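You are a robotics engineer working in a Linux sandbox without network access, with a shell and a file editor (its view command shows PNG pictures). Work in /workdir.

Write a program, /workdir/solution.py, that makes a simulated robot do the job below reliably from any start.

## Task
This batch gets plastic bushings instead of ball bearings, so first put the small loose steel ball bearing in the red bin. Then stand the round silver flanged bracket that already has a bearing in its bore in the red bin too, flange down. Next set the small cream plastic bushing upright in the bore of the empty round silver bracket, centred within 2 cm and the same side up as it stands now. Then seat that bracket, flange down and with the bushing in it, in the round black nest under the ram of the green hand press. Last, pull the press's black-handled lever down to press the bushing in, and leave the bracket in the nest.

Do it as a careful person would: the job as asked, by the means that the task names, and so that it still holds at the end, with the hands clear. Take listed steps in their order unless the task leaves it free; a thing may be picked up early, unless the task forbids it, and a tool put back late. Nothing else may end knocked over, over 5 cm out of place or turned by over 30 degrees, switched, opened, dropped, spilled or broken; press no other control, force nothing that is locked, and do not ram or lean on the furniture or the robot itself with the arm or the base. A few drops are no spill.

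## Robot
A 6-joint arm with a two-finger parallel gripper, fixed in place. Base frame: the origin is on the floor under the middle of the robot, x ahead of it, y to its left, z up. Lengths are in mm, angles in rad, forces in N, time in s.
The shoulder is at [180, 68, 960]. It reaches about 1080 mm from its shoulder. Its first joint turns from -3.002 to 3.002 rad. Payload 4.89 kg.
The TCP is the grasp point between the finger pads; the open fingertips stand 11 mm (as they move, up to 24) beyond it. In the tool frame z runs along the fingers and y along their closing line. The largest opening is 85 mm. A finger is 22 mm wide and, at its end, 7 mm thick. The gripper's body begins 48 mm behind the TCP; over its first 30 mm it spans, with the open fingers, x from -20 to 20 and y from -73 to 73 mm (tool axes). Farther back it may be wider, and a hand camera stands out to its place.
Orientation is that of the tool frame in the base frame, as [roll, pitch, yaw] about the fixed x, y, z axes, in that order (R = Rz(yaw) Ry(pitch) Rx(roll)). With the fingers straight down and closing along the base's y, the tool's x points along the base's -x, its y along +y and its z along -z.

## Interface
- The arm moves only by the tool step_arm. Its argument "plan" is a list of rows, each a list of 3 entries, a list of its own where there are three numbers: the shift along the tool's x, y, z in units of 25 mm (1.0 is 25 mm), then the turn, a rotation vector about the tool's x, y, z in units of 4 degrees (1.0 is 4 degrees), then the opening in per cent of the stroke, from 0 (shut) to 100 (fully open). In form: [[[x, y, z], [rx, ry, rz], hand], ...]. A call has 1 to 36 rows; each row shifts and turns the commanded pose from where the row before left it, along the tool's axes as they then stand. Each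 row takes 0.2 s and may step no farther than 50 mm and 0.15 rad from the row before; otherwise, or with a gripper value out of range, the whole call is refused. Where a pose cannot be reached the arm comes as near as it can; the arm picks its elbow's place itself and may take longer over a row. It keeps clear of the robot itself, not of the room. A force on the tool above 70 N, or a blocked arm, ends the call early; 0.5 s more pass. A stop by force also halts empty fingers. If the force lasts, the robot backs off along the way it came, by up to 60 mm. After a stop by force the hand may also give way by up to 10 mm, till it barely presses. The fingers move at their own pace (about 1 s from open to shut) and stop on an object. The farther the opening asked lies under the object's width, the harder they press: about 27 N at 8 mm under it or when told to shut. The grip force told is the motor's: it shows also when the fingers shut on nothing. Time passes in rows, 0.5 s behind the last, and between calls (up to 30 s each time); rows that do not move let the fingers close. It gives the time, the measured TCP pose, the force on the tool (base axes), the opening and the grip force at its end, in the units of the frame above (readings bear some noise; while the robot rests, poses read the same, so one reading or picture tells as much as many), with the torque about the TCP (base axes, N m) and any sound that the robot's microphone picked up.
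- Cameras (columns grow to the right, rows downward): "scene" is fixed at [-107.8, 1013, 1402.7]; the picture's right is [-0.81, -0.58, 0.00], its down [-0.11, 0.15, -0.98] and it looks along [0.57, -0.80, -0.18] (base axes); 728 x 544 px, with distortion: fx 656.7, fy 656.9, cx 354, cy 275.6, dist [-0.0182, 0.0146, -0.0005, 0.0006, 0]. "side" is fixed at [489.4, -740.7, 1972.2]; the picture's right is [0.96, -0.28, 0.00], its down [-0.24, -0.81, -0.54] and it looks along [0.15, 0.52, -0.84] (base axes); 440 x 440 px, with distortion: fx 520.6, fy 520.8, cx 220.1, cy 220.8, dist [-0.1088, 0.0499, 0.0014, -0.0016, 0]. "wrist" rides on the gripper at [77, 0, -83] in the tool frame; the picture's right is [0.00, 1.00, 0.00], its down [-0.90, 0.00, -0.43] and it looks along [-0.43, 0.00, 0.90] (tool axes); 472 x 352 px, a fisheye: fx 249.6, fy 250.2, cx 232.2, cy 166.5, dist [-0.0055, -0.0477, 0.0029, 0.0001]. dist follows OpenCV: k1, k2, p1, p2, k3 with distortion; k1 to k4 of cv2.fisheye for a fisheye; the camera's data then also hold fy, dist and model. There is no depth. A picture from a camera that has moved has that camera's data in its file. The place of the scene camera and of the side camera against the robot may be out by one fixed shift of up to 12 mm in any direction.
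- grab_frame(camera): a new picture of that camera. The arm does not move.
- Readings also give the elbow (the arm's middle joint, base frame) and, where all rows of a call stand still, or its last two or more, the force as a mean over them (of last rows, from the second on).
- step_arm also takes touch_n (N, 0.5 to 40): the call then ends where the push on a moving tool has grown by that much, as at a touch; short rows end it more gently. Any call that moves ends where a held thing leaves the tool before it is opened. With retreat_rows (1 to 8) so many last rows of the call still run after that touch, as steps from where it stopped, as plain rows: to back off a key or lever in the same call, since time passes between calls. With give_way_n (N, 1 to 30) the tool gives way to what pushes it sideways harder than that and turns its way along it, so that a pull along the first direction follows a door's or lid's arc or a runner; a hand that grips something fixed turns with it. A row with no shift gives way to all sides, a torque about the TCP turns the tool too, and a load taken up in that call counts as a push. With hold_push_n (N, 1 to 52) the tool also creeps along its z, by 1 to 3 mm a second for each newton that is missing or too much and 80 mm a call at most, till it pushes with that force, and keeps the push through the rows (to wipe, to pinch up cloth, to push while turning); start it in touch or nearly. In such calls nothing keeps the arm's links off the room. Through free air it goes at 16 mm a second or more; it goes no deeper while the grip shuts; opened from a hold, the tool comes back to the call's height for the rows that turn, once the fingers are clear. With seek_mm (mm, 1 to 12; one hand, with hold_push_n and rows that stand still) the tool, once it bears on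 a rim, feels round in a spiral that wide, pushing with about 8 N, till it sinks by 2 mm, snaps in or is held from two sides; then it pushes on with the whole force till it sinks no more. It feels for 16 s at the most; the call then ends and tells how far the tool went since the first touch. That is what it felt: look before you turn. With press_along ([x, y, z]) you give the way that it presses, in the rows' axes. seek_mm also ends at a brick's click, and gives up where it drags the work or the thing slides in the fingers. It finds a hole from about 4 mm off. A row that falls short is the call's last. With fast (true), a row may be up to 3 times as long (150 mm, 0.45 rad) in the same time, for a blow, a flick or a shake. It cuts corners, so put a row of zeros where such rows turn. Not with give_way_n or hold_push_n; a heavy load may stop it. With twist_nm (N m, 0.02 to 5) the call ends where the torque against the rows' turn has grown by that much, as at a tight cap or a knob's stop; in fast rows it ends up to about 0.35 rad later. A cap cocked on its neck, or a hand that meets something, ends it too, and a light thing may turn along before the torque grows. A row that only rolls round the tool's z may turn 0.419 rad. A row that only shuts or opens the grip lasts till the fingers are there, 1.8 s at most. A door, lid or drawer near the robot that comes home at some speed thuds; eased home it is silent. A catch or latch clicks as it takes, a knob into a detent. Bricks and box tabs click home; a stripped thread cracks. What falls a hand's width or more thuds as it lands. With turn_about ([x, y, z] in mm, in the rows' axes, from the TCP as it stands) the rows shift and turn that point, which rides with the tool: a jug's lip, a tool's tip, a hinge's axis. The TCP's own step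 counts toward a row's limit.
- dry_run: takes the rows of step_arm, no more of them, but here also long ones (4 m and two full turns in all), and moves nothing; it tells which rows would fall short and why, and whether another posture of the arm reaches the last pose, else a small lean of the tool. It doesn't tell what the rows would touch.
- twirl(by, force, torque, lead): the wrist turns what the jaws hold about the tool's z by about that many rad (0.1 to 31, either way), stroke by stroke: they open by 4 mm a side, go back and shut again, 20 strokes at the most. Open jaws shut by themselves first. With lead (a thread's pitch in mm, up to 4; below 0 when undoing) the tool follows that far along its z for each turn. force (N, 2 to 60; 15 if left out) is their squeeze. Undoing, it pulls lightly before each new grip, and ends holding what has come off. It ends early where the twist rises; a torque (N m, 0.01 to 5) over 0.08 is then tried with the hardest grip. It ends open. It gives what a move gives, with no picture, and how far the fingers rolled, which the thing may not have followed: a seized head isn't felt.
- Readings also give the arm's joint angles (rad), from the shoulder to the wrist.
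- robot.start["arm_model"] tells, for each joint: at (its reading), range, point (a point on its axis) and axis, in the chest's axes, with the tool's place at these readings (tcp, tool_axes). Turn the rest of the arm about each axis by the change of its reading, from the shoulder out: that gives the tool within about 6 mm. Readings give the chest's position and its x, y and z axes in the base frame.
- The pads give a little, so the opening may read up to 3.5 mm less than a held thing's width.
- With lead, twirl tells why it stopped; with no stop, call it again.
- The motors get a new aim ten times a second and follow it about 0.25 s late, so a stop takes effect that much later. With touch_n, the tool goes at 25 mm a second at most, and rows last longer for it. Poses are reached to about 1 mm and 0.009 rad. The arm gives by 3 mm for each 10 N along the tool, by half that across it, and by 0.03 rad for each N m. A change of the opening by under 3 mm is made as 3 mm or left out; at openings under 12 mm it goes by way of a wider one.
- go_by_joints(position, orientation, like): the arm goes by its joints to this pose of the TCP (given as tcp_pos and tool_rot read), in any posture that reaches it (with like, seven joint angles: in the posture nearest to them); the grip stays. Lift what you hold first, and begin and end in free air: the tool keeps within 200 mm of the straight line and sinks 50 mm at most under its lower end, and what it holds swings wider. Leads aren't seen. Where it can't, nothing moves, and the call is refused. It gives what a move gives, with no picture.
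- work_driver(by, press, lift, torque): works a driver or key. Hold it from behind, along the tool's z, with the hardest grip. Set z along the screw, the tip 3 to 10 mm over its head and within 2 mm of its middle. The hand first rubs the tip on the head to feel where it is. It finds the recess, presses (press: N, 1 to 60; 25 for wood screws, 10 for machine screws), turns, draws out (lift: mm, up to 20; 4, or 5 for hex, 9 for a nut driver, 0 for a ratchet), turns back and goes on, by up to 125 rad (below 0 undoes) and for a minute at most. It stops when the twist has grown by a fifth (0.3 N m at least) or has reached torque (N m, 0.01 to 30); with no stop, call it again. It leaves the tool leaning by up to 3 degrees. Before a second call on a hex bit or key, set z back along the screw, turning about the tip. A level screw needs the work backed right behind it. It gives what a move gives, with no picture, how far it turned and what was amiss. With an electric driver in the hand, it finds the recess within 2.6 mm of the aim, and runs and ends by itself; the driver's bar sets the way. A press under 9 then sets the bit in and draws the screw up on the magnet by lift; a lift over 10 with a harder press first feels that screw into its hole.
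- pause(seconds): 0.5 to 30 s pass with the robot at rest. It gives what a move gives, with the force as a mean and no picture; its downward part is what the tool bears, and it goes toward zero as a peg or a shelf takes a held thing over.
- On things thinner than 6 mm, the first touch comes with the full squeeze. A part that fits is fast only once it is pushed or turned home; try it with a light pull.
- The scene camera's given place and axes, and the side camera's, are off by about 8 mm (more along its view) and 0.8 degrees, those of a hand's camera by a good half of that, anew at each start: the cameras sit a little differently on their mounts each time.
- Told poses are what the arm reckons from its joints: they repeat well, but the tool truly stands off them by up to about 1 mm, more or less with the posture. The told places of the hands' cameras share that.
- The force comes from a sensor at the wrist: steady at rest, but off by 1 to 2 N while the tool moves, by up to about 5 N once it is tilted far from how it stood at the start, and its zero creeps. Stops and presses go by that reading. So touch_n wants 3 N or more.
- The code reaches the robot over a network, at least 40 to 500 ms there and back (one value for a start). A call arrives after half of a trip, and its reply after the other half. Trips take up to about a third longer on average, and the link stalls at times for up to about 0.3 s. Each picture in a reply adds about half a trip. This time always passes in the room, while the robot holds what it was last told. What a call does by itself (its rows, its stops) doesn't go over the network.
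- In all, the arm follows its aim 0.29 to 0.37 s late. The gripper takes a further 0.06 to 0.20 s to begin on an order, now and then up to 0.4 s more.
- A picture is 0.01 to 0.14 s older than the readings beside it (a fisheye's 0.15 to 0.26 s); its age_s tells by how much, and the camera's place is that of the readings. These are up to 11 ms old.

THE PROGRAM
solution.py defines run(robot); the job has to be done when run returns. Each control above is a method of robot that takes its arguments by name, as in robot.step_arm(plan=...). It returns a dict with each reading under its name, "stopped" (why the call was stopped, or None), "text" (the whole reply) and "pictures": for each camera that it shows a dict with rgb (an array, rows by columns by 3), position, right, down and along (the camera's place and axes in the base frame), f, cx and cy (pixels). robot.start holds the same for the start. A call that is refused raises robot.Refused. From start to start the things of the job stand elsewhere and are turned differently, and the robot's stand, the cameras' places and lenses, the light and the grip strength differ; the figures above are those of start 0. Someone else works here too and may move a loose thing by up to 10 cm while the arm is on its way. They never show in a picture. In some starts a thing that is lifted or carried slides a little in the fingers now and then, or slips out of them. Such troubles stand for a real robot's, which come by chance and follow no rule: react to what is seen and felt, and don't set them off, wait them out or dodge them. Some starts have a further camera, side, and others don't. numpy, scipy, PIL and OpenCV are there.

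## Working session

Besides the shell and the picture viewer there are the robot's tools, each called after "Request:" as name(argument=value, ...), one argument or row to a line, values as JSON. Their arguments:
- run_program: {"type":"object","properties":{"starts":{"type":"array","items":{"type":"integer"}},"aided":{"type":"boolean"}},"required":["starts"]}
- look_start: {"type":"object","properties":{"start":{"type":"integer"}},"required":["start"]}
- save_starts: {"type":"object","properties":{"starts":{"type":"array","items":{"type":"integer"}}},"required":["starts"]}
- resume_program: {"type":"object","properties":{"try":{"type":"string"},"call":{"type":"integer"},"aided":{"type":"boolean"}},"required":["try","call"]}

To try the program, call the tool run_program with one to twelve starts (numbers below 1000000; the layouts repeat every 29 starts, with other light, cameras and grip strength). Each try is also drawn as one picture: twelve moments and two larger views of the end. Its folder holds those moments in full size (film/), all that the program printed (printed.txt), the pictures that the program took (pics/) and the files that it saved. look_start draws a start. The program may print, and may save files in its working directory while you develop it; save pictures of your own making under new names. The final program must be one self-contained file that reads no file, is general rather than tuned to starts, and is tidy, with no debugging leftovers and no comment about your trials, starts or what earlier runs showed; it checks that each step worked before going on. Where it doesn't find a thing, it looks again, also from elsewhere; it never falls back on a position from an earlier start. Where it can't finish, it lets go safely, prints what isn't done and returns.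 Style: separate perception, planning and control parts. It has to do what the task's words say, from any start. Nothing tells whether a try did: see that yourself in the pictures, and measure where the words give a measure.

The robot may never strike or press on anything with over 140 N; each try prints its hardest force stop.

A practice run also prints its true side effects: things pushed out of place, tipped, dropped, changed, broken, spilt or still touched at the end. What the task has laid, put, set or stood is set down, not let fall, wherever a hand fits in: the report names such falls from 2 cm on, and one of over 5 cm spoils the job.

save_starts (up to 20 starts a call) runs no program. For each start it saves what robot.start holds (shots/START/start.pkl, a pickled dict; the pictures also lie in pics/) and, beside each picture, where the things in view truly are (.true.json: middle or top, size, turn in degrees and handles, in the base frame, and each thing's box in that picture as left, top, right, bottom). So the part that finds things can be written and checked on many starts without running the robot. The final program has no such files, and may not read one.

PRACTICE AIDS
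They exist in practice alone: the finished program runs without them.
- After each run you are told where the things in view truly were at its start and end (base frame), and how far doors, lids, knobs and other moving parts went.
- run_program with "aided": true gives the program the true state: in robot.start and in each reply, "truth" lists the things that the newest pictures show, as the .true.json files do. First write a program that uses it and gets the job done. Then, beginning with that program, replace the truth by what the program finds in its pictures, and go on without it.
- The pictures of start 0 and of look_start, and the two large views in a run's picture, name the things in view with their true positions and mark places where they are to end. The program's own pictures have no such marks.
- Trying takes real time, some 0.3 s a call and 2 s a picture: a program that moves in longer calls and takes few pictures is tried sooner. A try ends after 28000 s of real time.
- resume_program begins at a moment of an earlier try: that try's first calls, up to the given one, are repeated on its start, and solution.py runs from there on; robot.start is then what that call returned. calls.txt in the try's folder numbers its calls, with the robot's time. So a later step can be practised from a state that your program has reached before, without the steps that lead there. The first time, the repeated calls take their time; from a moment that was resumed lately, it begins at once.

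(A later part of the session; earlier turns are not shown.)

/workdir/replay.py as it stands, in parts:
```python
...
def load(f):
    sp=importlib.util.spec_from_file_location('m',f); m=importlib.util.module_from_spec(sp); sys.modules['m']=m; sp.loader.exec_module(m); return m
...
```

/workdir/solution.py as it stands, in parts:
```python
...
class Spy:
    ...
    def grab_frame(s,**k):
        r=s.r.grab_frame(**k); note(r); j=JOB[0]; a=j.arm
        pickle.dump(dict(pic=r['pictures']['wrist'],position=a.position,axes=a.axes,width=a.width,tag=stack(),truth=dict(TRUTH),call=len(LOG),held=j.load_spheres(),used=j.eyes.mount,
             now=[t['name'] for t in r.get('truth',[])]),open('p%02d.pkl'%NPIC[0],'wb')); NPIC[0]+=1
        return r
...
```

Request:
run_program(
  starts=[106,112,113,114,115,116,117,118,119,120,121,122],
  aided=true,
)

```text
start 106: the program ran to its end; ended at 325 s after 143 calls; force stops 0; side effects: none; picture: runs/015_start106/film.png
truly, at the start (base frame, mm): ball bearing middle [718.0, -32.0, 754.0], turned -148.0 degrees; red reject bin middle [997.0, -166.0, 787.0], turned -75.0 degrees; loaded bearing bracket middle [781.0, -257.0, 758.0], turned -5.0 degrees; red reject bin top [997.0, -166.0, 753.0], turned -75.0 degrees; drive coupling middle [977.0, 121.0, 758.0], turned 59.0 degrees; bearing bracket middle [836.0, -84.0, 758.0], turned 143.0 degrees; line press nest top [790.0, -380.0, 800.0], turned -90.0 degrees; line press lever middle [849.0, -434.0, 1265.0], turned to -0.0 degrees (shut 0.0, open 100.0)
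truly, at the end (base frame, mm): ball bearing middle [971.0, -147.0, 758.0], turned -154.0 degrees; red reject bin middle [997.0, -166.0, 787.0], turned -75.0 degrees; loaded bearing bracket middle [1001.0, -185.0, 762.0], turned 22.0 degrees; red reject bin top [997.0, -166.0, 753.0], turned -75.0 degrees; drive coupling middle [791.0, -380.0, 812.0], turned 29.0 degrees; bearing bracket middle [790.0, -379.0, 808.0], turned 116.0 degrees; line press nest top [790.0, -380.0, 800.0], turned -90.0 degrees; line press lever middle [849.0, -434.0, 1265.0], turned to -0.0 degrees (shut 0.0, open 100.0); line press ram middle [790.0, -380.0, 1025.0], slid to 0.0 (shut 0.0, open 40.0)
truly, parts that move: line press lever turns from 0 (shut) to 100 (open) degrees: -0 at the start, -0 to 91.9 on the way, -0 at the end; line press ram slides from 0 (shut) to 40 (open) mm: 0 at the start, 0 to 36.8 on the way, 0 at the end; ball bearing slides from 0 (shut) to 6 (open) mm: 0 at the start, 0 to 0 on the way, 0 at the end; voltage source power switch turns from 0 (shut) to 50 (open) degrees: -0 at the start, -0 to -0 on the way, -0 at the end; power meter power switch turns from 0 (shut) to 50 (open) degrees: -0 at the start, -0 to -0 on the way, -0 at the end; voltage source dial turns from 0 (shut) to 240 (open) degrees: 0 at the start, 0 to 0 on the way, 0 at the end
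The job is done.

start 112: the program ran to its end; ended at 471 s after 200 calls; force stops 0; side effects: none; picture: runs/015_start112/film.png
truly, at the start (base frame, mm): ball bearing middle [784.0, -283.0, 754.0], turned -100.0 degrees; red reject bin middle [950.0, -98.0, 787.0], turned -76.0 degrees; loaded bearing bracket middle [934.0, -266.0, 758.0], turned 60.0 degrees; red reject bin top [950.0, -98.0, 753.0], turned -76.0 degrees; drive coupling middle [660.0, -134.0, 758.0], turned 176.0 degrees; bearing bracket middle [767.0, -20.0, 758.0], turned 106.0 degrees; line press nest top [740.0, -380.0, 800.0], turned -90.0 degrees; line press lever middle [799.0, -434.0, 1265.0], turned to -0.0 degrees (shut 0.0, open 100.0)
truly, at the end (base frame, mm): ball bearing middle [976.0, -116.0, 758.0], turned -11.0 degrees; red reject bin middle [950.0, -98.0, 787.0], turned -76.0 degrees; loaded bearing bracket middle [952.0, -57.0, 762.0], turned -156.0 degrees; red reject bin top [950.0, -98.0, 753.0], turned -76.0 degrees; drive coupling middle [739.0, -380.0, 812.0], turned 151.0 degrees; bearing bracket middle [740.0, -380.0, 808.0], turned 73.0 degrees; line press nest top [740.0, -380.0, 800.0], turned -90.0 degrees; line press lever middle [799.0, -434.0, 1265.0], turned to -0.0 degrees (shut 0.0, open 100.0); line press ram middle [740.0, -380.0, 1025.0], slid to 0.0 (shut 0.0, open 40.0); voltage source power switch middle [936.0, -325.0, 1326.0], turned to -0.0 degrees (shut 0.0, open 50.0)
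truly, parts that move: line press lever turns from 0 (shut) to 100 (open) degrees: -0 at the start, -0 to 91.9 on the way, -0 at the end; line press ram slides from 0 (shut) to 40 (open) mm: 0 at the start, 0 to 36.7 on the way, 0 at the end; voltage source power switch turns from 0 (shut) to 50 (open) degrees: -0 at the start, -0 to -0 on the way, -0 at the end; ball bearing slides from 0 (shut) to 6 (open) mm: 0 at the start, 0 to 0 on the way, 0 at the end; power meter power switch turns from 0 (shut) to 50 (open) degrees: -0 at the start, -0 to -0 on the way, -0 at the end; voltage source dial turns from 0 (shut) to 240 (open) degrees: 0 at the start, 0 to 0 on the way, 0 at the end
The job is done.

start 113: the program ran to its end; ended at 606 s after 274 calls; force stops 0; side effects: none; picture: runs/015_start113/film.png
truly, at the start (base frame, mm): ball bearing middle [686.0, -5.0, 754.0], turned 4.0 degrees; red reject bin middle [942.0, -25.0, 787.0], turned -80.0 degrees; loaded bearing bracket middle [784.0, -124.0, 758.0], turned -177.0 degrees; red reject bin top [942.0, -25.0, 753.0], turned -80.0 degrees; drive coupling middle [776.0, 45.0, 758.0], turned 43.0 degrees; bearing bracket middle [675.0, 72.0, 758.0], turned -62.0 degrees; line press nest top [740.0, -380.0, 800.0], turned -90.0 degrees; line press lever middle [799.0, -434.0, 1265.0], turned to -0.0 degrees (shut 0.0, open 100.0)
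truly, at the end (base frame, mm): ball bearing middle [917.0, -3.0, 758.0], turned 6.0 degrees; red reject bin middle [942.0, -25.0, 787.0], turned -80.0 degrees; loaded bearing bracket middle [784.0, -124.0, 758.0], turned -177.0 degrees; red reject bin top [942.0, -25.0, 753.0], turned -80.0 degrees; drive coupling middle [776.0, 45.0, 758.0], turned 43.0 degrees; bearing bracket middle [675.0, 72.0, 758.0], turned -62.0 degrees; line press nest top [740.0, -380.0, 800.0], turned -90.0 degrees; line press lever middle [799.0, -434.0, 1265.0], turned to -0.0 degrees (shut 0.0, open 100.0); line press ram middle [740.0, -380.0, 1025.0], slid to 0.0 (shut 0.0, open 40.0)
truly, parts that move: line press lever turns from 0 (shut) to 100 (open) degrees: -0 at the start, -0 to -0 on the way, -0 at the end; line press ram slides from 0 (shut) to 40 (open) mm: 0 at the start, 0 to 0 on the way, 0 at the end; ball bearing slides from 0 (shut) to 6 (open) mm: 0 at the start, 0 to 0 on the way, 0 at the end; voltage source power switch turns from 0 (shut) to 50 (open) degrees: -0 at the start, -0 to -0 on the way, -0 at the end; power meter power switch turns from 0 (shut) to 50 (open) degrees: -0 at the start, -0 to -0 on the way, -0 at the end; voltage source dial turns from 0 (shut) to 240 (open) degrees: 0 at the start, 0 to 0 on the way, 0 at the end
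Trying to put the ball bearing in the bin: the ball bearing was not found.
Trying to put the ball bearing in the bin: the ball bearing was not found.
Not done: put the ball bearing in the bin; stand the loaded bracket in the bin; set the bushing in the empty bracket; seat the bracket in the nest; press the bushing in.

start 114: the program ran to its end; ended at 331 s after 146 calls; force stops 0; side effects: none; picture: runs/015_start114/film.png
truly, at the start (base frame, mm): ball bearing middle [903.0, 6.0, 754.0], turned -133.0 degrees; red reject bin middle [972.0, -229.0, 787.0], turned -1.0 degrees; loaded bearing bracket middle [958.0, -60.0, 758.0], turned -50.0 degrees; red reject bin top [972.0, -229.0, 753.0], turned -1.0 degrees; drive coupling middle [766.0, 97.0, 758.0], turned -86.0 degrees; bearing bracket middle [743.0, 32.0, 758.0], turned 14.0 degrees; line press nest top [790.0, -380.0, 800.0], turned -90.0 degrees; line press lever middle [849.0, -434.0, 1265.0], turned to -0.0 degrees (shut 0.0, open 100.0)
truly, at the end (base frame, mm): ball bearing middle [948.0, -207.0, 758.0], turned -142.0 degrees; red reject bin middle [972.0, -229.0, 787.0], turned -1.0 degrees; loaded bearing bracket middle [992.0, -243.0, 762.0], turned -53.0 degrees; red reject bin top [972.0, -229.0, 753.0], turned -1.0 degrees; drive coupling middle [791.0, -378.0, 812.0], turned -119.0 degrees; bearing bracket middle [790.0, -378.0, 808.0], turned -17.0 degrees; line press nest top [790.0, -380.0, 800.0], turned -90.0 degrees; line press lever middle [849.0, -434.0, 1265.0], turned to -0.0 degrees (shut 0.0, open 100.0); line press ram middle [790.0, -380.0, 1025.0], slid to 0.0 (shut 0.0, open 40.0)
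truly, parts that move: line press lever turns from 0 (shut) to 100 (open) degrees: -0 at the start, -0 to 92 on the way, -0 at the end; line press ram slides from 0 (shut) to 40 (open) mm: 0 at the start, 0 to 36.8 on the way, 0 at the end; ball bearing slides from 0 (shut) to 6 (open) mm: 0 at the start, 0 to 0 on the way, 0 at the end; voltage source power switch turns from 0 (shut) to 50 (open) degrees: -0 at the start, -0 to -0 on the way, -0 at the end; power meter power switch turns from 0 (shut) to 50 (open) degrees: -0 at the start, -0 to -0 on the way, -0 at the end; voltage source dial turns from 0 (shut) to 240 (open) degrees: 0 at the start, 0 to 0 on the way, 0 at the end
The job is done.

start 115: the program ran to its end; ended at 379 s after 143 calls; force stops 0; side effects: none; picture: runs/015_start115/film.png
truly, at the start (base frame, mm): ball bearing middle [839.0, -126.0, 754.0], turned 94.0 degrees; red reject bin middle [979.0, -35.0, 787.0], turned 164.0 degrees; loaded bearing bracket middle [826.0, -251.0, 758.0], turned -30.0 degrees; red reject bin top [979.0, -35.0, 753.0], turned 164.0 degrees; drive coupling middle [791.0, 61.0, 758.0], turned 168.0 degrees; bearing bracket middle [822.0, -29.0, 758.0], turned 12.0 degrees; line press nest top [790.0, -380.0, 800.0], turned -90.0 degrees; line press lever middle [849.0, -434.0, 1265.0], turned to -0.0 degrees (shut 0.0, open 100.0)
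truly, at the end (base frame, mm): ball bearing middle [952.0, -50.0, 758.0], turned 101.0 degrees; red reject bin middle [979.0, -35.0, 787.0], turned 164.0 degrees; loaded bearing bracket middle [999.0, -29.0, 762.0], turned -23.0 degrees; red reject bin top [979.0, -35.0, 753.0], turned 164.0 degrees; drive coupling middle [789.0, -380.0, 812.0], turned 126.0 degrees; bearing bracket middle [789.0, -380.0, 808.0], turned -18.0 degrees; line press nest top [790.0, -380.0, 800.0], turned -90.0 degrees; line press lever middle [849.0, -434.0, 1265.0], turned to -0.0 degrees (shut 0.0, open 100.0); line press ram middle [790.0, -380.0, 1025.0], slid to 0.0 (shut 0.0, open 40.0)
truly, parts that move: line press lever turns from 0 (shut) to 100 (open) degrees: -0 at the start, -0 to 91.7 on the way, -0 at the end; line press ram slides from 0 (shut) to 40 (open) mm: 0 at the start, 0 to 36.7 on the way, 0 at the end; ball bearing slides from 0 (shut) to 6 (open) mm: 0 at the start, 0 to 0 on the way, 0 at the end; power meter power switch turns from 0 (shut) to 50 (open) degrees: -0 at the start, -0 to -0 on the way, -0 at the end; voltage source dial turns from 0 (shut) to 240 (open) degrees: 0 at the start, 0 to 0 on the way, 0 at the end
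The job is done.

start 116: the program ran to its end; ended at 380 s after 159 calls; force stops 0; side effects: none; picture: runs/015_start116/film.png
truly, at the start (base frame, mm): ball bearing middle [925.0, -164.0, 754.0], turned 40.0 degrees; red reject bin middle [909.0, 27.0, 787.0], turned -49.0 degrees; loaded bearing bracket middle [703.0, -221.0, 758.0], turned 66.0 degrees; red reject bin top [909.0, 27.0, 753.0], turned -49.0 degrees; drive coupling middle [793.0, 190.0, 758.0], turned 129.0 degrees; bearing bracket middle [709.0, -33.0, 758.0], turned 88.0 degrees; line press nest top [740.0, -380.0, 800.0], turned -90.0 degrees; line press lever middle [799.0, -434.0, 1265.0], turned to -0.0 degrees (shut 0.0, open 100.0)
truly, at the end (base frame, mm): ball bearing middle [942.0, 23.0, 758.0], turned 46.0 degrees; red reject bin middle [909.0, 27.0, 787.0], turned -49.0 degrees; loaded bearing bracket middle [886.0, 31.0, 762.0], turned 118.0 degrees; red reject bin top [909.0, 27.0, 753.0], turned -49.0 degrees; drive coupling middle [742.0, -380.0, 812.0], turned 87.0 degrees; bearing bracket middle [742.0, -380.0, 808.0], turned 72.0 degrees; line press nest top [740.0, -380.0, 800.0], turned -90.0 degrees; line press lever middle [799.0, -434.0, 1265.0], turned to -0.0 degrees (shut 0.0, open 100.0); line press ram middle [740.0, -380.0, 1025.0], slid to 0.0 (shut 0.0, open 40.0); voltage source power switch middle [936.0, -325.0, 1326.0], turned to -0.0 degrees (shut 0.0, open 50.0)
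truly, parts that move: line press lever turns from 0 (shut) to 100 (open) degrees: -0 at the start, -0 to 91.8 on the way, -0 at the end; line press ram slides from 0 (shut) to 40 (open) mm: 0 at the start, 0 to 36.7 on the way, 0 at the end; ball bearing slides from 0 (shut) to 6 (open) mm: 0 at the start, 0 to 0 on the way, 0 at the end; voltage source power switch turns from 0 (shut) to 50 (open) degrees: -0 at the start, -0 to -0 on the way, -0 at the end; power meter power switch turns from 0 (shut) to 50 (open) degrees: -0 at the start, -0 to -0 on the way, -0 at the end; voltage source dial turns from 0 (shut) to 240 (open) degrees: 0 at the start, 0 to 0 on the way, 0 at the end
The job is done.

start 117: the program ran to its end; ended at 217 s after 115 calls; force stops 0; side effects: none; picture: runs/015_start117/film.png
truly, at the start (base frame, mm): ball bearing middle [749.0, 3.0, 754.0], turned 89.0 degrees; red reject bin middle [913.0, -70.0, 787.0], turned 154.0 degrees; loaded bearing bracket middle [878.0, -246.0, 758.0], turned 164.0 degrees; red reject bin top [913.0, -70.0, 753.0], turned 154.0 degrees; drive coupling middle [972.0, 140.0, 758.0], turned 111.0 degrees; bearing bracket middle [823.0, 104.0, 758.0], turned 57.0 degrees; line press nest top [790.0, -380.0, 800.0], turned -90.0 degrees; line press lever middle [849.0, -434.0, 1265.0], turned to -0.0 degrees (shut 0.0, open 100.0)
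truly, at the end (base frame, mm): ball bearing middle [749.0, 3.0, 754.0], turned 89.0 degrees; red reject bin middle [832.0, -103.0, 787.0], turned 157.0 degrees; loaded bearing bracket middle [878.0, -246.0, 758.0], turned 164.0 degrees; red reject bin top [832.0, -103.0, 753.0], turned 157.0 degrees; drive coupling middle [972.0, 140.0, 758.0], turned 111.0 degrees; bearing bracket middle [823.0, 104.0, 758.0], turned 57.0 degrees; line press nest top [790.0, -380.0, 800.0], turned -90.0 degrees; line press lever middle [849.0, -434.0, 1265.0], turned to -0.0 degrees (shut 0.0, open 100.0); line press ram middle [790.0, -380.0, 1025.0], slid to 0.0 (shut 0.0, open 40.0)
truly, parts that move: line press lever turns from 0 (shut) to 100 (open) degrees: -0 at the start, -0 to -0 on the way, -0 at the end; line press ram slides from 0 (shut) to 40 (open) mm: 0 at the start, 0 to 0 on the way, 0 at the end; ball bearing slides from 0 (shut) to 6 (open) mm: 0 at the start, 0 to 0 on the way, 0 at the end; voltage source power switch turns from 0 (shut) to 50 (open) degrees: -0 at the start, -0 to -0 on the way, -0 at the end; power meter power switch turns from 0 (shut) to 50 (open) degrees: -0 at the start, -0 to -0 on the way, -0 at the end
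Trying to put the ball bearing in the bin: the way down is no longer free.
Trying to put the ball bearing in the bin: the way down is no longer free.
Trying to put the ball bearing in the bin: the way down is no longer free.
Trying to put the ball bearing in the bin: the way down is no longer free.
Trying to put the ball bearing in the bin: the way down is no longer free.
Trying to put the ball bearing in the bin: the way down is no longer free.
Trying to put the ball bearing in the bin: the way down is no longer free.
Trying to put the ball bearing in the bin: the way down is no longer free.
Not done: put the ball bearing in the bin; stand the loaded bracket in the bin; set the bushing in the empty bracket; seat the bracket in the nest; press the bushing in.

start 118: the program ran to its end; ended at 325 s after 142 calls; force stops 0; side effects: none; picture: runs/015_start118/film.png
truly, at the start (base frame, mm): ball bearing middle [760.0, -194.0, 754.0], turned 91.0 degrees; red reject bin middle [936.0, 141.0, 787.0], turned 171.0 degrees; loaded bearing bracket middle [816.0, 2.0, 758.0], turned -105.0 degrees; red reject bin top [936.0, 141.0, 753.0], turned 171.0 degrees; drive coupling middle [780.0, 157.0, 758.0], turned -140.0 degrees; bearing bracket middle [716.0, 103.0, 758.0], turned -95.0 degrees; line press nest top [740.0, -380.0, 800.0], turned -90.0 degrees; line press lever middle [799.0, -434.0, 1265.0], turned to -0.0 degrees (shut 0.0, open 100.0)
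truly, at the end (base frame, mm): ball bearing middle [917.0, 164.0, 758.0], turned 120.0 degrees; red reject bin middle [936.0, 141.0, 787.0], turned 171.0 degrees; loaded bearing bracket middle [954.0, 125.0, 762.0], turned -92.0 degrees; red reject bin top [936.0, 141.0, 753.0], turned 171.0 degrees; drive coupling middle [741.0, -379.0, 812.0], turned 157.0 degrees; bearing bracket middle [739.0, -380.0, 808.0], turned -148.0 degrees; line press nest top [740.0, -380.0, 800.0], turned -90.0 degrees; line press lever middle [799.0, -434.0, 1265.0], turned to -0.0 degrees (shut 0.0, open 100.0); line press ram middle [740.0, -380.0, 1025.0], slid to 0.0 (shut 0.0, open 40.0); voltage source power switch middle [936.0, -325.0, 1326.0], turned to -0.0 degrees (shut 0.0, open 50.0)
truly, parts that move: line press lever turns from 0 (shut) to 100 (open) degrees: -0 at the start, -0 to 92 on the way, -0 at the end; line press ram slides from 0 (shut) to 40 (open) mm: 0 at the start, 0 to 36.8 on the way, 0 at the end; ball bearing slides from 0 (shut) to 6 (open) mm: 0 at the start, 0 to 0 on the way, 0 at the end; voltage source power switch turns from 0 (shut) to 50 (open) degrees: -0 at the start, -0 to -0 on the way, -0 at the end; power meter power switch turns from 0 (shut) to 50 (open) degrees: -0 at the start, -0 to -0 on the way, -0 at the end; voltage source dial turns from 0 (shut) to 240 (open) degrees: 0 at the start, 0 to 0 on the way, 0 at the end
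The job is done.

start 119: the program ran to its end; ended at 393 s after 166 calls; force stops 0; side effects: none; picture: runs/015_start119/film.png
truly, at the start (base frame, mm): ball bearing middle [679.0, -59.0, 754.0], turned -69.0 degrees; red reject bin middle [896.0, 113.0, 787.0], turned -55.0 degrees; loaded bearing bracket middle [858.0, -222.0, 758.0], turned 84.0 degrees; red reject bin top [896.0, 113.0, 753.0], turned -55.0 degrees; drive coupling middle [710.0, 198.0, 758.0], turned 76.0 degrees; bearing bracket middle [940.0, -205.0, 758.0], turned 111.0 degrees; line press nest top [740.0, -380.0, 800.0], turned -90.0 degrees; line press lever middle [799.0, -434.0, 1265.0], turned to -0.0 degrees (shut 0.0, open 100.0)
truly, at the end (base frame, mm): ball bearing middle [865.0, 119.0, 758.0], turned -52.0 degrees; red reject bin middle [896.0, 113.0, 787.0], turned -55.0 degrees; loaded bearing bracket middle [918.0, 104.0, 762.0], turned 118.0 degrees; red reject bin top [896.0, 113.0, 753.0], turned -55.0 degrees; drive coupling middle [740.0, -380.0, 812.0], turned 29.0 degrees; bearing bracket middle [739.0, -379.0, 808.0], turned 91.0 degrees; line press nest top [740.0, -380.0, 800.0], turned -90.0 degrees; line press lever middle [799.0, -434.0, 1265.0], turned to -0.0 degrees (shut 0.0, open 100.0); line press ram middle [740.0, -380.0, 1025.0], slid to 0.0 (shut 0.0, open 40.0)
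truly, parts that move: line press lever turns from 0 (shut) to 100 (open) degrees: -0 at the start, -0 to 92 on the way, -0 at the end; line press ram slides from 0 (shut) to 40 (open) mm: 0 at the start, 0 to 36.8 on the way, 0 at the end; ball bearing slides from 0 (shut) to 6 (open) mm: 0 at the start, 0 to 0 on the way, 0 at the end; voltage source power switch turns from 0 (shut) to 50 (open) degrees: -0 at the start, -0 to -0 on the way, -0 at the end; power meter power switch turns from 0 (shut) to 50 (open) degrees: -0 at the start, -0 to -0 on the way, -0 at the end; voltage source dial turns from 0 (shut) to 240 (open) degrees: 0 at the start, 0 to 0 on the way, 0 at the end
Trying to stand the loaded bracket in the bin: the fingers have lost their hold.
The job is done.

start 120: the program ran to its end; ended at 355 s after 160 calls; force stops 0; side effects: none; picture: runs/015_start120/film.png
truly, at the start (base frame, mm): ball bearing middle [787.0, -244.0, 754.0], turned 163.0 degrees; red reject bin middle [923.0, 33.0, 787.0], turned 17.0 degrees; loaded bearing bracket middle [719.0, -247.0, 758.0], turned -2.0 degrees; red reject bin top [923.0, 33.0, 753.0], turned 17.0 degrees; drive coupling middle [748.0, 68.0, 758.0], turned -82.0 degrees; bearing bracket middle [854.0, -251.0, 758.0], turned 141.0 degrees; line press nest top [790.0, -380.0, 800.0], turned -90.0 degrees; line press lever middle [849.0, -434.0, 1265.0], turned to -0.0 degrees (shut 0.0, open 100.0)
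truly, at the end (base frame, mm): ball bearing middle [943.0, 62.0, 758.0], turned -176.0 degrees; red reject bin middle [923.0, 33.0, 787.0], turned 17.0 degrees; loaded bearing bracket middle [910.0, 12.0, 762.0], turned 17.0 degrees; red reject bin top [923.0, 33.0, 753.0], turned 17.0 degrees; drive coupling middle [790.0, -380.0, 812.0], turned -91.0 degrees; bearing bracket middle [790.0, -380.0, 808.0], turned 136.0 degrees; line press nest top [790.0, -380.0, 800.0], turned -90.0 degrees; line press lever middle [849.0, -434.0, 1265.0], turned to -0.0 degrees (shut 0.0, open 100.0); line press ram middle [790.0, -380.0, 1025.0], slid to 0.0 (shut 0.0, open 40.0); voltage source power switch middle [986.0, -325.0, 1326.0], turned to -0.0 degrees (shut 0.0, open 50.0)
truly, parts that move: line press lever turns from 0 (shut) to 100 (open) degrees: -0 at the start, -0 to 91.9 on the way, -0 at the end; line press ram slides from 0 (shut) to 40 (open) mm: 0 at the start, 0 to 36.7 on the way, 0 at the end; ball bearing slides from 0 (shut) to 6 (open) mm: 0 at the start, 0 to 0 on the way, 0 at the end; voltage source power switch turns from 0 (shut) to 50 (open) degrees: -0 at the start, -0 to -0 on the way, -0 at the end; power meter power switch turns from 0 (shut) to 50 (open) degrees: -0 at the start, -0 to -0 on the way, -0 at the end; voltage source dial turns from 0 (shut) to 240 (open) degrees: 0 at the start, 0 to 0 on the way, 0 at the end
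Trying to seat the bracket in the nest: the fingers have lost their hold.
The job is done.

start 121: the program ran to its end; ended at 324 s after 144 calls; force stops 0; side effects: none; picture: runs/015_start121/film.png
truly, at the start (base frame, mm): ball bearing middle [784.0, -266.0, 754.0], turned -118.0 degrees; red reject bin middle [938.0, -165.0, 787.0], turned -12.0 degrees; loaded bearing bracket middle [726.0, -226.0, 758.0], turned 107.0 degrees; red reject bin top [938.0, -165.0, 753.0], turned -12.0 degrees; drive coupling middle [757.0, 152.0, 758.0], turned -39.0 degrees; bearing bracket middle [941.0, -31.0, 758.0], turned 24.0 degrees; line press nest top [790.0, -380.0, 800.0], turned -90.0 degrees; line press lever middle [849.0, -434.0, 1265.0], turned to -0.0 degrees (shut 0.0, open 100.0)
truly, at the end (base frame, mm): ball bearing middle [913.0, -179.0, 758.0], turned -109.0 degrees; red reject bin middle [938.0, -165.0, 787.0], turned -12.0 degrees; loaded bearing bracket middle [943.0, -140.0, 762.0], turned 122.0 degrees; red reject bin top [938.0, -165.0, 753.0], turned -12.0 degrees; drive coupling middle [792.0, -378.0, 812.0], turned -48.0 degrees; bearing bracket middle [791.0, -378.0, 808.0], turned 26.0 degrees; line press nest top [790.0, -380.0, 800.0], turned -90.0 degrees; line press lever middle [849.0, -434.0, 1265.0], turned to -0.0 degrees (shut 0.0, open 100.0); line press ram middle [790.0, -380.0, 1025.0], slid to 0.0 (shut 0.0, open 40.0); voltage source power switch middle [986.0, -325.0, 1326.0], turned to -0.0 degrees (shut 0.0, open 50.0)
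truly, parts that move: line press lever turns from 0 (shut) to 100 (open) degrees: -0 at the start, -0 to 91.7 on the way, -0 at the end; line press ram slides from 0 (shut) to 40 (open) mm: 0 at the start, 0 to 36.7 on the way, 0 at the end; ball bearing slides from 0 (shut) to 6 (open) mm: 0 at the start, 0 to 0 on the way, 0 at the end; voltage source power switch turns from 0 (shut) to 50 (open) degrees: -0 at the start, -0 to -0 on the way, -0 at the end; power meter power switch turns from 0 (shut) to 50 (open) degrees: -0 at the start, -0 to -0 on the way, -0 at the end; voltage source dial turns from 0 (shut) to 240 (open) degrees: 0 at the start, 0 to 0 on the way, 0 at the end
The job is done.

start 122: the program ran to its end; ended at 336 s after 143 calls; force stops 0; side effects: none; picture: runs/015_start122/film.png
truly, at the start (base frame, mm): ball bearing middle [711.0, -199.0, 754.0], turned -40.0 degrees; red reject bin middle [925.0, -25.0, 787.0], turned -61.0 degrees; loaded bearing bracket middle [971.0, -320.0, 758.0], turned -173.0 degrees; red reject bin top [925.0, -25.0, 753.0], turned -61.0 degrees; drive coupling middle [780.0, -306.0, 758.0], turned -131.0 degrees; bearing bracket middle [770.0, -220.0, 758.0], turned 163.0 degrees; line press nest top [790.0, -430.0, 800.0], turned -90.0 degrees; line press lever middle [849.0, -484.0, 1265.0], turned to -0.0 degrees (shut 0.0, open 100.0)
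truly, at the end (base frame, mm): ball bearing middle [897.0, -14.0, 758.0], turned -19.0 degrees; red reject bin middle [925.0, -25.0, 787.0], turned -61.0 degrees; loaded bearing bracket middle [948.0, -37.0, 762.0], turned -81.0 degrees; red reject bin top [925.0, -25.0, 753.0], turned -61.0 degrees; drive coupling middle [790.0, -429.0, 812.0], turned -145.0 degrees; bearing bracket middle [790.0, -428.0, 808.0], turned 148.0 degrees; line press nest top [790.0, -430.0, 800.0], turned -90.0 degrees; line press lever middle [849.0, -484.0, 1265.0], turned to -0.0 degrees (shut 0.0, open 100.0); line press ram middle [790.0, -430.0, 1025.0], slid to 0.0 (shut 0.0, open 40.0); voltage source power switch middle [986.0, -375.0, 1326.0], turned to -0.0 degrees (shut 0.0, open 50.0)
truly, parts that move: line press lever turns from 0 (shut) to 100 (open) degrees: -0 at the start, -0 to 91.4 on the way, -0 at the end; line press ram slides from 0 (shut) to 40 (open) mm: 0 at the start, 0 to 36.5 on the way, 0 at the end; ball bearing slides from 0 (shut) to 6 (open) mm: 0 at the start, 0 to 0 on the way, 0 at the end; voltage source power switch turns from 0 (shut) to 50 (open) degrees: -0 at the start, -0 to -0 on the way, -0 at the end; voltage source dial turns from 0 (shut) to 240 (open) degrees: 0 at the start, 0 to 0 on the way, 0 at the end
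The job is done.
```

```bash
cd /workdir; cut -c1-260 runs/015_start113/notes.txt | head -50; echo; cut -c1-260 runs/015_start117/notes.txt | head -60
```

```text
8 press Frame(x=np.float64(739.690557287545), y=np.float64(-379.40132038520954), yaw=np.float64(-0.0010889164435983747)) (array([-0.3,  0.6]), np.float64(-0.06)) mount [-1.8  2.6  0.8] [-0.05  0.22 -0.27] tape [  10. -207.    0.]
10 p4 sight 230 [('loa', 0.56, [0.1, 0.7], ''), ('bal', 0.3, [274.6, -86.5], '')]
12 p5 sight 230 [('emp', 0.58, [-0.6, 0.6], ''), ('loa', 0.55, [0.5, -0.4], ''), ('bus', 0.52, [0.5, 0.9], ''), ('bal', 0.52, [0.0, -0.1], '')]
14 p6 sight 230 [('emp', 0.63, [-0.4, -0.3], ''), ('bus', 0.58, [0.1, 0.7], ''), ('bal', 0.52, [0.4, -0.2], '')]
16 p7 sight 20 [('loa', 0.64, [0.4, -0.2], [0.2, -4.9])]
16 p7 sight 115 [('loa', 0.66, [0.4, -0.2], '')]
18 p8 sight 20 []
18 p8 sight 115 []
20 p9 sight 20 [('emp', 0.69, [-0.1, -0.1], [-1.6, -0.9])]
20 p9 sight 115 [('bal', 0.75, [0.1, -0.1], ''), ('emp', 0.72, [-0.2, 0.0], ''), ('bus', 0.42, [-0.1, 0.5], '')]
22 p10 sight 20 [('bus', 0.63, [0.3, 0.3], [0.20000000298023224, 2.5])]
22 p10 sight 115 [('bal', 0.7, [0.0, -0.3], ''), ('bus', 0.67, [0.2, 0.4], ''), ('emp', 0.39, [0.3, -0.1], '')]
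24 p11 sight 20 [('bal', 0.69, [0.2, -0.2], [2.799999952316284, 0.0])]
24 p11 sight 115 [('bal', 0.71, [0.3, -0.2], ''), ('emp', 0.62, [-0.0, 0.3], ''), ('bus', 0.35, [2.0, 1.0], '')]
24 press Frame(x=np.float64(739.8595863258474), y=np.float64(-379.6017971939117), yaw=np.float64(-0.0015739667616294344)) (array([-0.1,  0.4]), np.float64(-0.09)) mount [-1.7  2.5  0.9] [-0.14  0.19 -0.24] tape [  10. -207.    0.]
26 p12 sight 20 [('bal', 0.7, [0.4, -0.1], [2.799999952316284, 0.0])]
30 p13 sight 12 [('bal', 0.68, [0.2, -0.4], [2.700000047683716, 0.0])]
34 took ball bearing 22.1 tilt 0
38 touch ball bearing 0.4
42 p15 sight 20 []
42 p15 sight 115 [('bal', 0.32, [0.8, -0.2], ''), ('bus', 0.32, [233.3, -100.5], '')]
44 p16 sight 20 [('bal', 0.3, [0.6, -0.5], [1.2000000476837158, 0.0])]
44 p16 sight 115 [('bal', 0.38, [0.6, -0.5], ''), ('bus', 0.31, [234.5, -100.3], '')]
46 p17 sight 20 []
46 p17 sight 115 [('bal', 0.45, [0.3, -0.2], '')]
48 p18 sight 230 [('bal', 0.58, [0.3, -0.1], ''), ('loa', 0.42, [0.6, 0.4], '')]
50 p19 sight 230 [('bal', 0.35, [1.0, 1.9], ''), ('bus', 0.28, [-0.3, 1.4], '')]
52 p20 sight 230 [('loa', 0.55, [0.4, 1.0], '')]
54 p21 sight 230 [('emp', 0.62, [-0.3, 0.4], ''), ('bus', 0.54, [0.8, 1.0], ''), ('loa', 0.53, [0.6, -0.6], '')]
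56 p22 sight 230 [('emp', 0.63, [0.0, -0.4], ''), ('bus', 0.52, [0.3, 0.1], ''), ('bal', 0.28, [4.4, 29.4], '')]
58 p23 sight 20 []
58 p23 sight 115 [('bal', 0.43, [0.7, -0.3], '')]
60 p24 sight 230 []
62 p25 sight 230 []
64 p26 sight 230 [('bus', 0.55, [0.9, 0.4], ''), ('bal', 0.53, [-0.0, 0.5], '')]
66 p27 sight 230 [('loa', 0.52, [-0.1, 0.1], ''), ('bus', 0.28, [230.9, -68.2], '')]
68 p28 sight 20 []
68 p28 sight 115 [('bal', 0.51, [0.4, -0.2], ''), ('bus', 0.31, [238.1, -113.2], '')]
70 p29 sight 230 []
72 p30 sight 230 []
74 p31 sight 230 [('loa', 0.46, [0.0, 1.1], '')]
76 p32 sight 230 [('emp', 0.54, [0.0, -1.4], ''), ('bal', 0.51, [-0.3, -1.2], ''), ('loa', 0.51, [0.2, 0.4], ''), ('bus', 0.41, [0.8, 0.2], '')]
78 p33 sight 230 [('bus', 0.66, [0.4, 0.9], ''), ('emp', 0.58, [-0.3, -0.3], ''), ('bal', 0.37, [1.1, 1.1], '')]
80 p34 sight 230 []
82 p35 sight 230 []
84 p36 sight 230 [('bus', 0.55, [1.0, 0.3], ''), ('emp', 0.4, [238.5, -67.5], '')]
86 p37 sight 230 []
88 p38 sight 230 []
90 p39 sight 230 []
92 p40 sight 230 [('loa', 0.48, [0.4, 0.4], '')]

8 press Frame(x=np.float64(789.1450755496244), y=np.float64(-379.01528913933913), yaw=np.float64(0.0010983383851145365)) (array([-0.9,  1. ]), np.float64(0.06)) mount [-3.5  3.9  0. ] [ 0.22 -0.55 -0.5 ] tape [  27. -172.    0.]
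10 p4 sight 230 [('loa', 0.57, [-0.9, -0.0], ''), ('bus', 0.29, [-43.5, -205.7], '')]
12 p5 sight 230 [('emp', 0.55, [-1.8, -0.1], ''), ('bal', 0.45, [-1.7, -0.6], ''), ('bus', 0.3, [0.0, 1.5], ''), ('emp', 0.3, [-8.6, -180.7], '')]
14 p6 sight 230 [('emp', 0.57, [-0.7, -0.9], ''), ('bus', 0.44, [-3.7, 0.4], ''), ('bal', 0.28, [-0.1, -0.6], '')]
16 p7 sight 20 [('loa', 0.62, [-1.3, -0.3], [2.5, -6.5])]
16 p7 sight 115 [('loa', 0.64, [-1.3, -0.4], '')]
18 p8 sight 20 []
18 p8 sight 115 []
20 p9 sight 20 [('emp', 0.69, [-0.7, -0.9], [-1.2, -1.4])]
20 p9 sight 115 [('emp', 0.72, [-0.7, -0.9], '')]
22 p10 sight 20 [('bal', 0.59, [-0.9, -0.7], [2.4000000953674316, 0.0])]
22 p10 sight 115 [('bal', 0.59, [-1.0, -0.7], '')]
24 p11 sight 20 [('bus', 0.54, [-1.7, -0.1], [0.30000001192092896, 2.200000047683716])]
24 p11 sight 115 [('bus', 0.58, [-1.6, -0.0], '')]
24 press Frame(x=np.float64(789.0701215247622), y=np.float64(-379.16512753008334), yaw=np.float64(0.0007333626600858579)) (array([-0.9,  0.8]), np.float64(0.04)) mount [-3.4  3.9  0. ] [ 0.17 -0.57 -0.48] tape [  27. -173.    0.]
26 p12 sight 20 [('bal', 0.6, [-0.8, -0.4], [2.4000000953674316, 0.0])]
30 p13 sight 12 [('bal', 0.62, [-1.4, 0.1], [2.5, 0.0])]
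30 TROUBLE the way down is no longer free
34 p15 sight 20 [('bal', 0.63, [-1.0, -0.6], [2.5, 0.0])]
37 p16 sight 12 [('bal', 0.62, [-1.4, -0.0], [2.5, 0.0])]
37 TROUBLE the way down is no longer free
41 p18 sight 20 [('bal', 0.63, [-0.9, -0.4], [2.5, 0.0])]
44 p19 sight 12 [('bal', 0.6, [-1.5, -0.3], [2.4000000953674316, 0.0])]
44 TROUBLE the way down is no longer free
48 p21 sight 20 [('bal', 0.55, [-1.6, -0.1], [2.200000047683716, 0.0])]
51 p22 sight 12 [('bal', 0.61, [-1.9, -0.1], [2.4000000953674316, 0.0])]
51 TROUBLE the way down is no longer free
55 p24 sight 20 [('bal', 0.55, [-1.3, -0.3], [2.200000047683716, 0.0])]
58 p25 sight 12 [('bal', 0.6, [-1.3, -0.2], [2.4000000953674316, 0.0])]
58 TROUBLE the way down is no longer free
62 p27 sight 20 [('bal', 0.57, [-1.5, -0.3], [2.299999952316284, 0.0])]
65 p28 sight 12 [('bal', 0.64, [-1.4, -0.4], [2.5, 0.0])]
65 TROUBLE the way down is no longer free
69 p30 sight 20 [('bal', 0.64, [-1.0, -0.6], [2.5999999046325684, 0.0])]
72 p31 sight 12 [('bal', 0.62, [-1.6, -0.1], [2.5, 0.0])]
72 TROUBLE the way down is no longer free
76 p33 sight 20 [('bal', 0.67, [-1.0, -0.5], [2.700000047683716, 0.0])]
79 p34 sight 12 [('bal', 0.6, [-1.5, -0.3], [2.4000000953674316, 0.0])]
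79 TROUBLE the way down is no longer free
```

```bash
cd /workdir && cat pd.py replay.py; cat stats.py
```

```text
import glob,pickle,sys,os,time,dev
for f in ('a_geometry','b_perception','c_planning'): exec(compile(open(f'src/{f}.py').read(),f,'exec'))
np.set_printoptions(suppress=True,precision=2,linewidth=170)
NAMES=dict(zip(KINDS,('ball bearing','loaded bearing bracket','drive coupling','bearing bracket')))
RUNS=sorted(os.path.dirname(f)[5:] for f in glob.glob('runs/*/p05.pkl'))
_c={}
def shots(run):
    if run not in _c:
        S=[pickle.load(open(f,'rb')) for f in sorted(glob.glob(f'runs/{run}/p[0-9]*.pkl'),key=lambda f:(len(f),f))[:140]]
        op=[shot(s) for s in S[:6] if s['width']>84]; m,q=find_mount(op)
        for s in S: s['mount']=m; s['q']=q; s['run']=run
        _c[run]=S
    return _c[run]
def shot(s): return Shot(s['pic'],s['position'],s['axes'],s['width'])
def view(s): return View(shot(s),s['mount'],s.get('held',()))
def startview(i):
    s=dev.load(i); return View(Shot(s['pictures']['wrist'],np.array(s['tcp_pos']),Rotation.from_euler('xyz',s['tool_rot']).as_matrix(),85.),np.zeros(6))
def startpress(i): R,o=dev.frame(i); return Frame(o[0],o[1],np.arctan2(R[1,0],R[0,0]))
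def foot(s,k):
    t=s['truth'].get(NAMES[k]); return None if t is None else np.array([*t['centre'][:2],t['foot_top_z'][0]],float)
def tpress(s): n=s['truth'].get('line press nest_top') or shots(s['run'])[3]['truth']['line press nest_top']; return Frame(*n['top'][:2],(n['yaw']+90)*DEG)
def tbin(s): b=s['truth']['red reject bin']; return Frame(*b['centre'][:2],b['yaw']*DEG)
def crop(s,P,half=32,size=150):
    v=view(s); uv=v.project(P); r=half*v.focal[0]/np.linalg.norm(P-v.position)
    M=np.array([[2*r/size,0,uv[0]-r],[0,2*r/size,uv[1]-r]]); return dev.gam(cv2.warpAffine(s['pic']['rgb'],M,(size,size),flags=cv2.INTER_CUBIC|cv2.WARP_INVERSE_MAP),.8)
"""Replays a logged run offline: feeds the logged readings and pictures to a solution file."""
import pickle,sys,importlib.util,numpy as np
class End(BaseException): pass
class Fake:
    class Refused(Exception): pass
    def __init__(s,run,stop):
        s.run=run; s.start=pickle.load(open(f'runs/{run}/start.pkl','rb')); s.L=pickle.load(open(f'runs/{run}/log.pkl','rb')); s.k=s.p=0; s.stop=stop; s.plans=[]
    def step_arm(s,plan,**k):
        s.plans.append(plan)
        if s.k>=s.stop: raise End
        r,n,t=s.L[s.k]; s.k+=1
        if n!=len(plan): print('diverged at',s.k-1,n,len(plan))
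        return r
    def grab_frame(s,camera):
        d=pickle.load(open(f'runs/{s.run}/p%02d.pkl'%s.p,'rb')); s.p+=1; return {'pictures':{'wrist':d['pic']}}
def load(f):
    sp=importlib.util.spec_from_file_location('m',f); m=importlib.util.module_from_spec(sp); sys.modules['m']=m; sp.loader.exec_module(m); return m
def replay(m,run,stop):
    r=Fake(run,stop)
    try: m._run(r)
    except End: pass
    return r
import glob,re,sys,numpy as np,collections
np.set_printoptions(suppress=True,precision=2,linewidth=170)
S=collections.defaultdict(list)
for f in sorted(glob.glob(f'runs/{sys.argv[1]}/notes.txt')):
    for l in open(f):
        m=re.match(r'\d+ p\d+ sight (20|12) (.*)',l)
        if m:
            r=eval(m[2])
            if r and r[0][2] and len(r[0][2])==2 and np.hypot(*r[0][2])<8: S[m[1],r[0][0]].append((r[0][1],np.hypot(*r[0][2]),*r[0][3]))
for k in sorted(S): a=np.array(S[k]); print(k,len(a),'score',np.percentile(a[:,0],[0,10,50]),'err',np.percentile(a[:,1],[50,90,100]),'ev',np.percentile(a[:,2],[0,50,100]),np.percentile(a[:,3],[0,50,100]))
```

```bash
cd /workdir && cat > pm.py <<'E'
import sys,pickle,cv2,numpy as np
run=sys.argv[1]; ims=[]
for a in sys.argv[2:]:
    r,k=(a.split(':') if ':' in a else (run,a))
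    d=pickle.load(open(f'runs/{r}/p%02d.pkl'%int(k),'rb')); im=cv2.resize(d['pic']['rgb'],(472,352))[:,:,::-1].copy()
    cv2.putText(im,a+' '+d['tag'][-45:],(3,14),0,0.45,(0,255,255),1); ims.append(im)
while len(ims)%3: ims.append(ims[0]*0)
cv2.imwrite('v/a.png',np.vstack([np.hstack(ims[i:i+3]) for i in range(0,len(ims),3)]))
E
python pm.py 015_start113 15 16 17 015_start117:12 015_start117:13 015_start117:14
```

```text
(no output)
```

View /workdir/v/a.png

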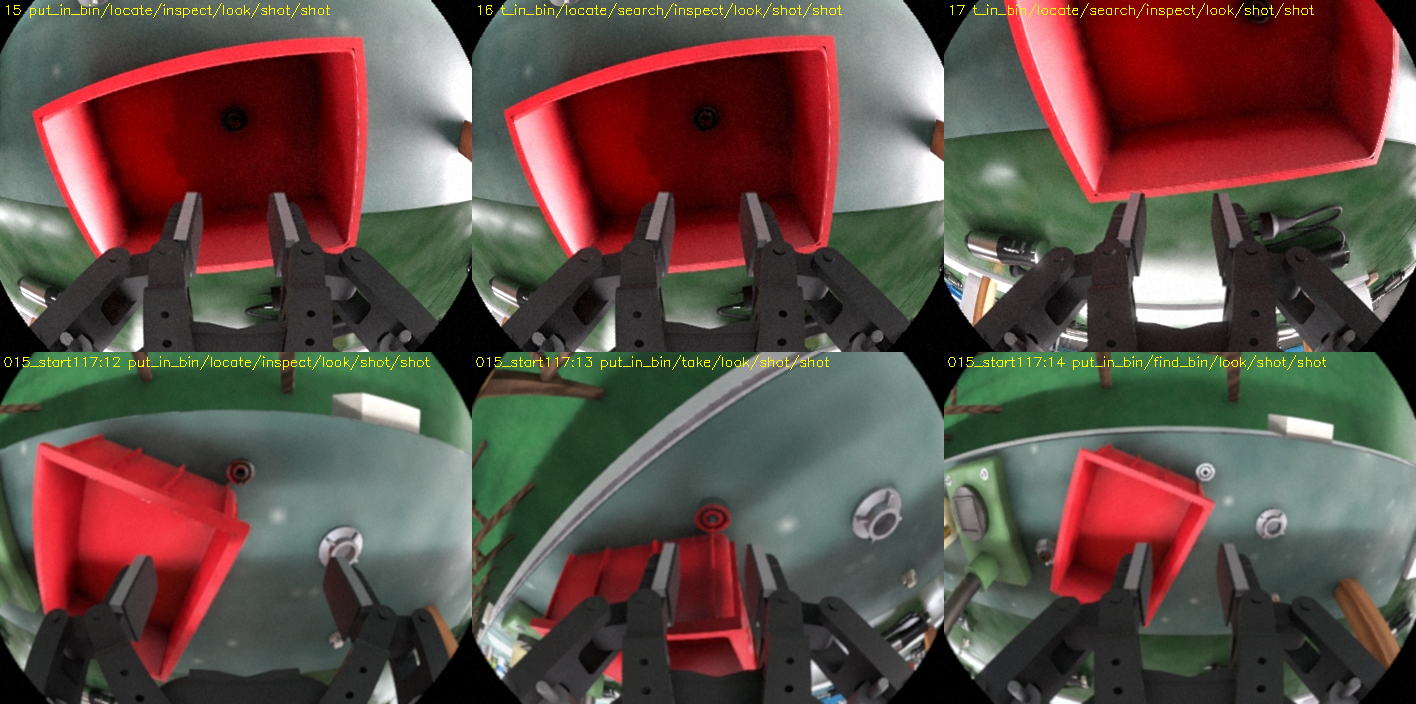

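```bash
cd /workdir && cat > probe.py <<'E'
def run(robot):
    s=robot.start
    print({k:s[k] for k in s if k in('t','tcp_pos','tool_rot','gripper_width','ft_force','stopped')}, 'arm_model' in s)
    r=robot.grab_frame(camera='wrist')
    for t in r.get('truth',[]):
        if 'bracket' in t['name'] or 'coupl' in t['name']: print(t['name'],t.get('centre'),t.get('tilt'),t.get('foot_top_z'))
E
cp probe.py solution.py
```

```text
(no output)
```

Request:
resume_program(
  try="014_start106",
  call=157,
  aided=true,
)

```text
start 106: the program ran to its end; ended at 321 s after 1 calls; force stops 0; side effects: line press ram is still touched; coupling is still touched; picture: runs/016_start106/film.png
truly, at the start (base frame, mm): ball bearing middle [718.0, -32.0, 754.0], turned -148.0 degrees; red reject bin middle [997.0, -166.0, 787.0], turned -75.0 degrees; loaded bearing bracket middle [781.0, -257.0, 758.0], turned -5.0 degrees; red reject bin top [997.0, -166.0, 753.0], turned -75.0 degrees; drive coupling middle [977.0, 121.0, 758.0], turned 59.0 degrees; bearing bracket middle [836.0, -84.0, 758.0], turned 143.0 degrees; line press nest top [790.0, -380.0, 800.0], turned -90.0 degrees; line press lever middle [849.0, -434.0, 1265.0], turned to -0.0 degrees (shut 0.0, open 100.0)
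truly, at the end (base frame, mm): ball bearing middle [970.0, -146.0, 758.0], turned -167.0 degrees; red reject bin middle [997.0, -166.0, 787.0], turned -75.0 degrees; loaded bearing bracket middle [1001.0, -184.0, 762.0], turned 7.0 degrees; red reject bin top [997.0, -166.0, 753.0], turned -75.0 degrees; drive coupling middle [788.0, -374.0, 817.0], turned 29.0 degrees; bearing bracket middle [787.0, -374.0, 811.0], turned 119.0 degrees; line press nest top [790.0, -380.0, 800.0], turned -90.0 degrees; line press lever middle [849.0, -434.0, 1265.0], turned to -0.0 degrees (shut 0.0, open 100.0); line press ram middle [790.0, -380.0, 1025.0], slid to 0.0 (shut 0.0, open 40.0); tape roll middle [800.0, -595.0, 822.0], turned -150.0 degrees; tape roll middle [800.0, -595.0, 774.0], turned 180.0 degrees; ball bearing middle [1001.0, -184.0, 772.0], slid to 0.0 (shut 0.0, open 6.0)
truly, parts that move: line press lever turns from 0 (shut) to 100 (open) degrees: -0 at the start, -0 to -0 on the way, -0 at the end; line press ram slides from 0 (shut) to 40 (open) mm: 0 at the start, 0 to 0 on the way, 0 at the end; ball bearing slides from 0 (shut) to 6 (open) mm: 0 at the start, 0 to 0 on the way, 0 at the end; voltage source power switch turns from 0 (shut) to 50 (open) degrees: -0 at the start, -0 to -0 on the way, -0 at the end; power meter power switch turns from 0 (shut) to 50 (open) degrees: -0 at the start, -0 to -0 on the way, -0 at the end
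{'stopped': "stopped in row 24: the force on the tool changed by as much as was asked; the commanded pose now lies on the row's line, as far along as the tool got", 't': 320.8, 'tcp_pos': [781.7, -368.1, 846.2], 'tool_rot': [3.14, 0.782, 2.443], 'ft_force': [-1.6, -0.7, 0.9], 'gripper_width': 18.2} True
loaded bearing bracket [1001.0, -184.0, 762.0] 0 [754.0, 770.0]
drive coupling [788.0, -374.0, 817.0] 3 [808.0, 826.0]
bearing bracket [787.0, -374.0, 811.0] 7 [799.0, 822.0]
```

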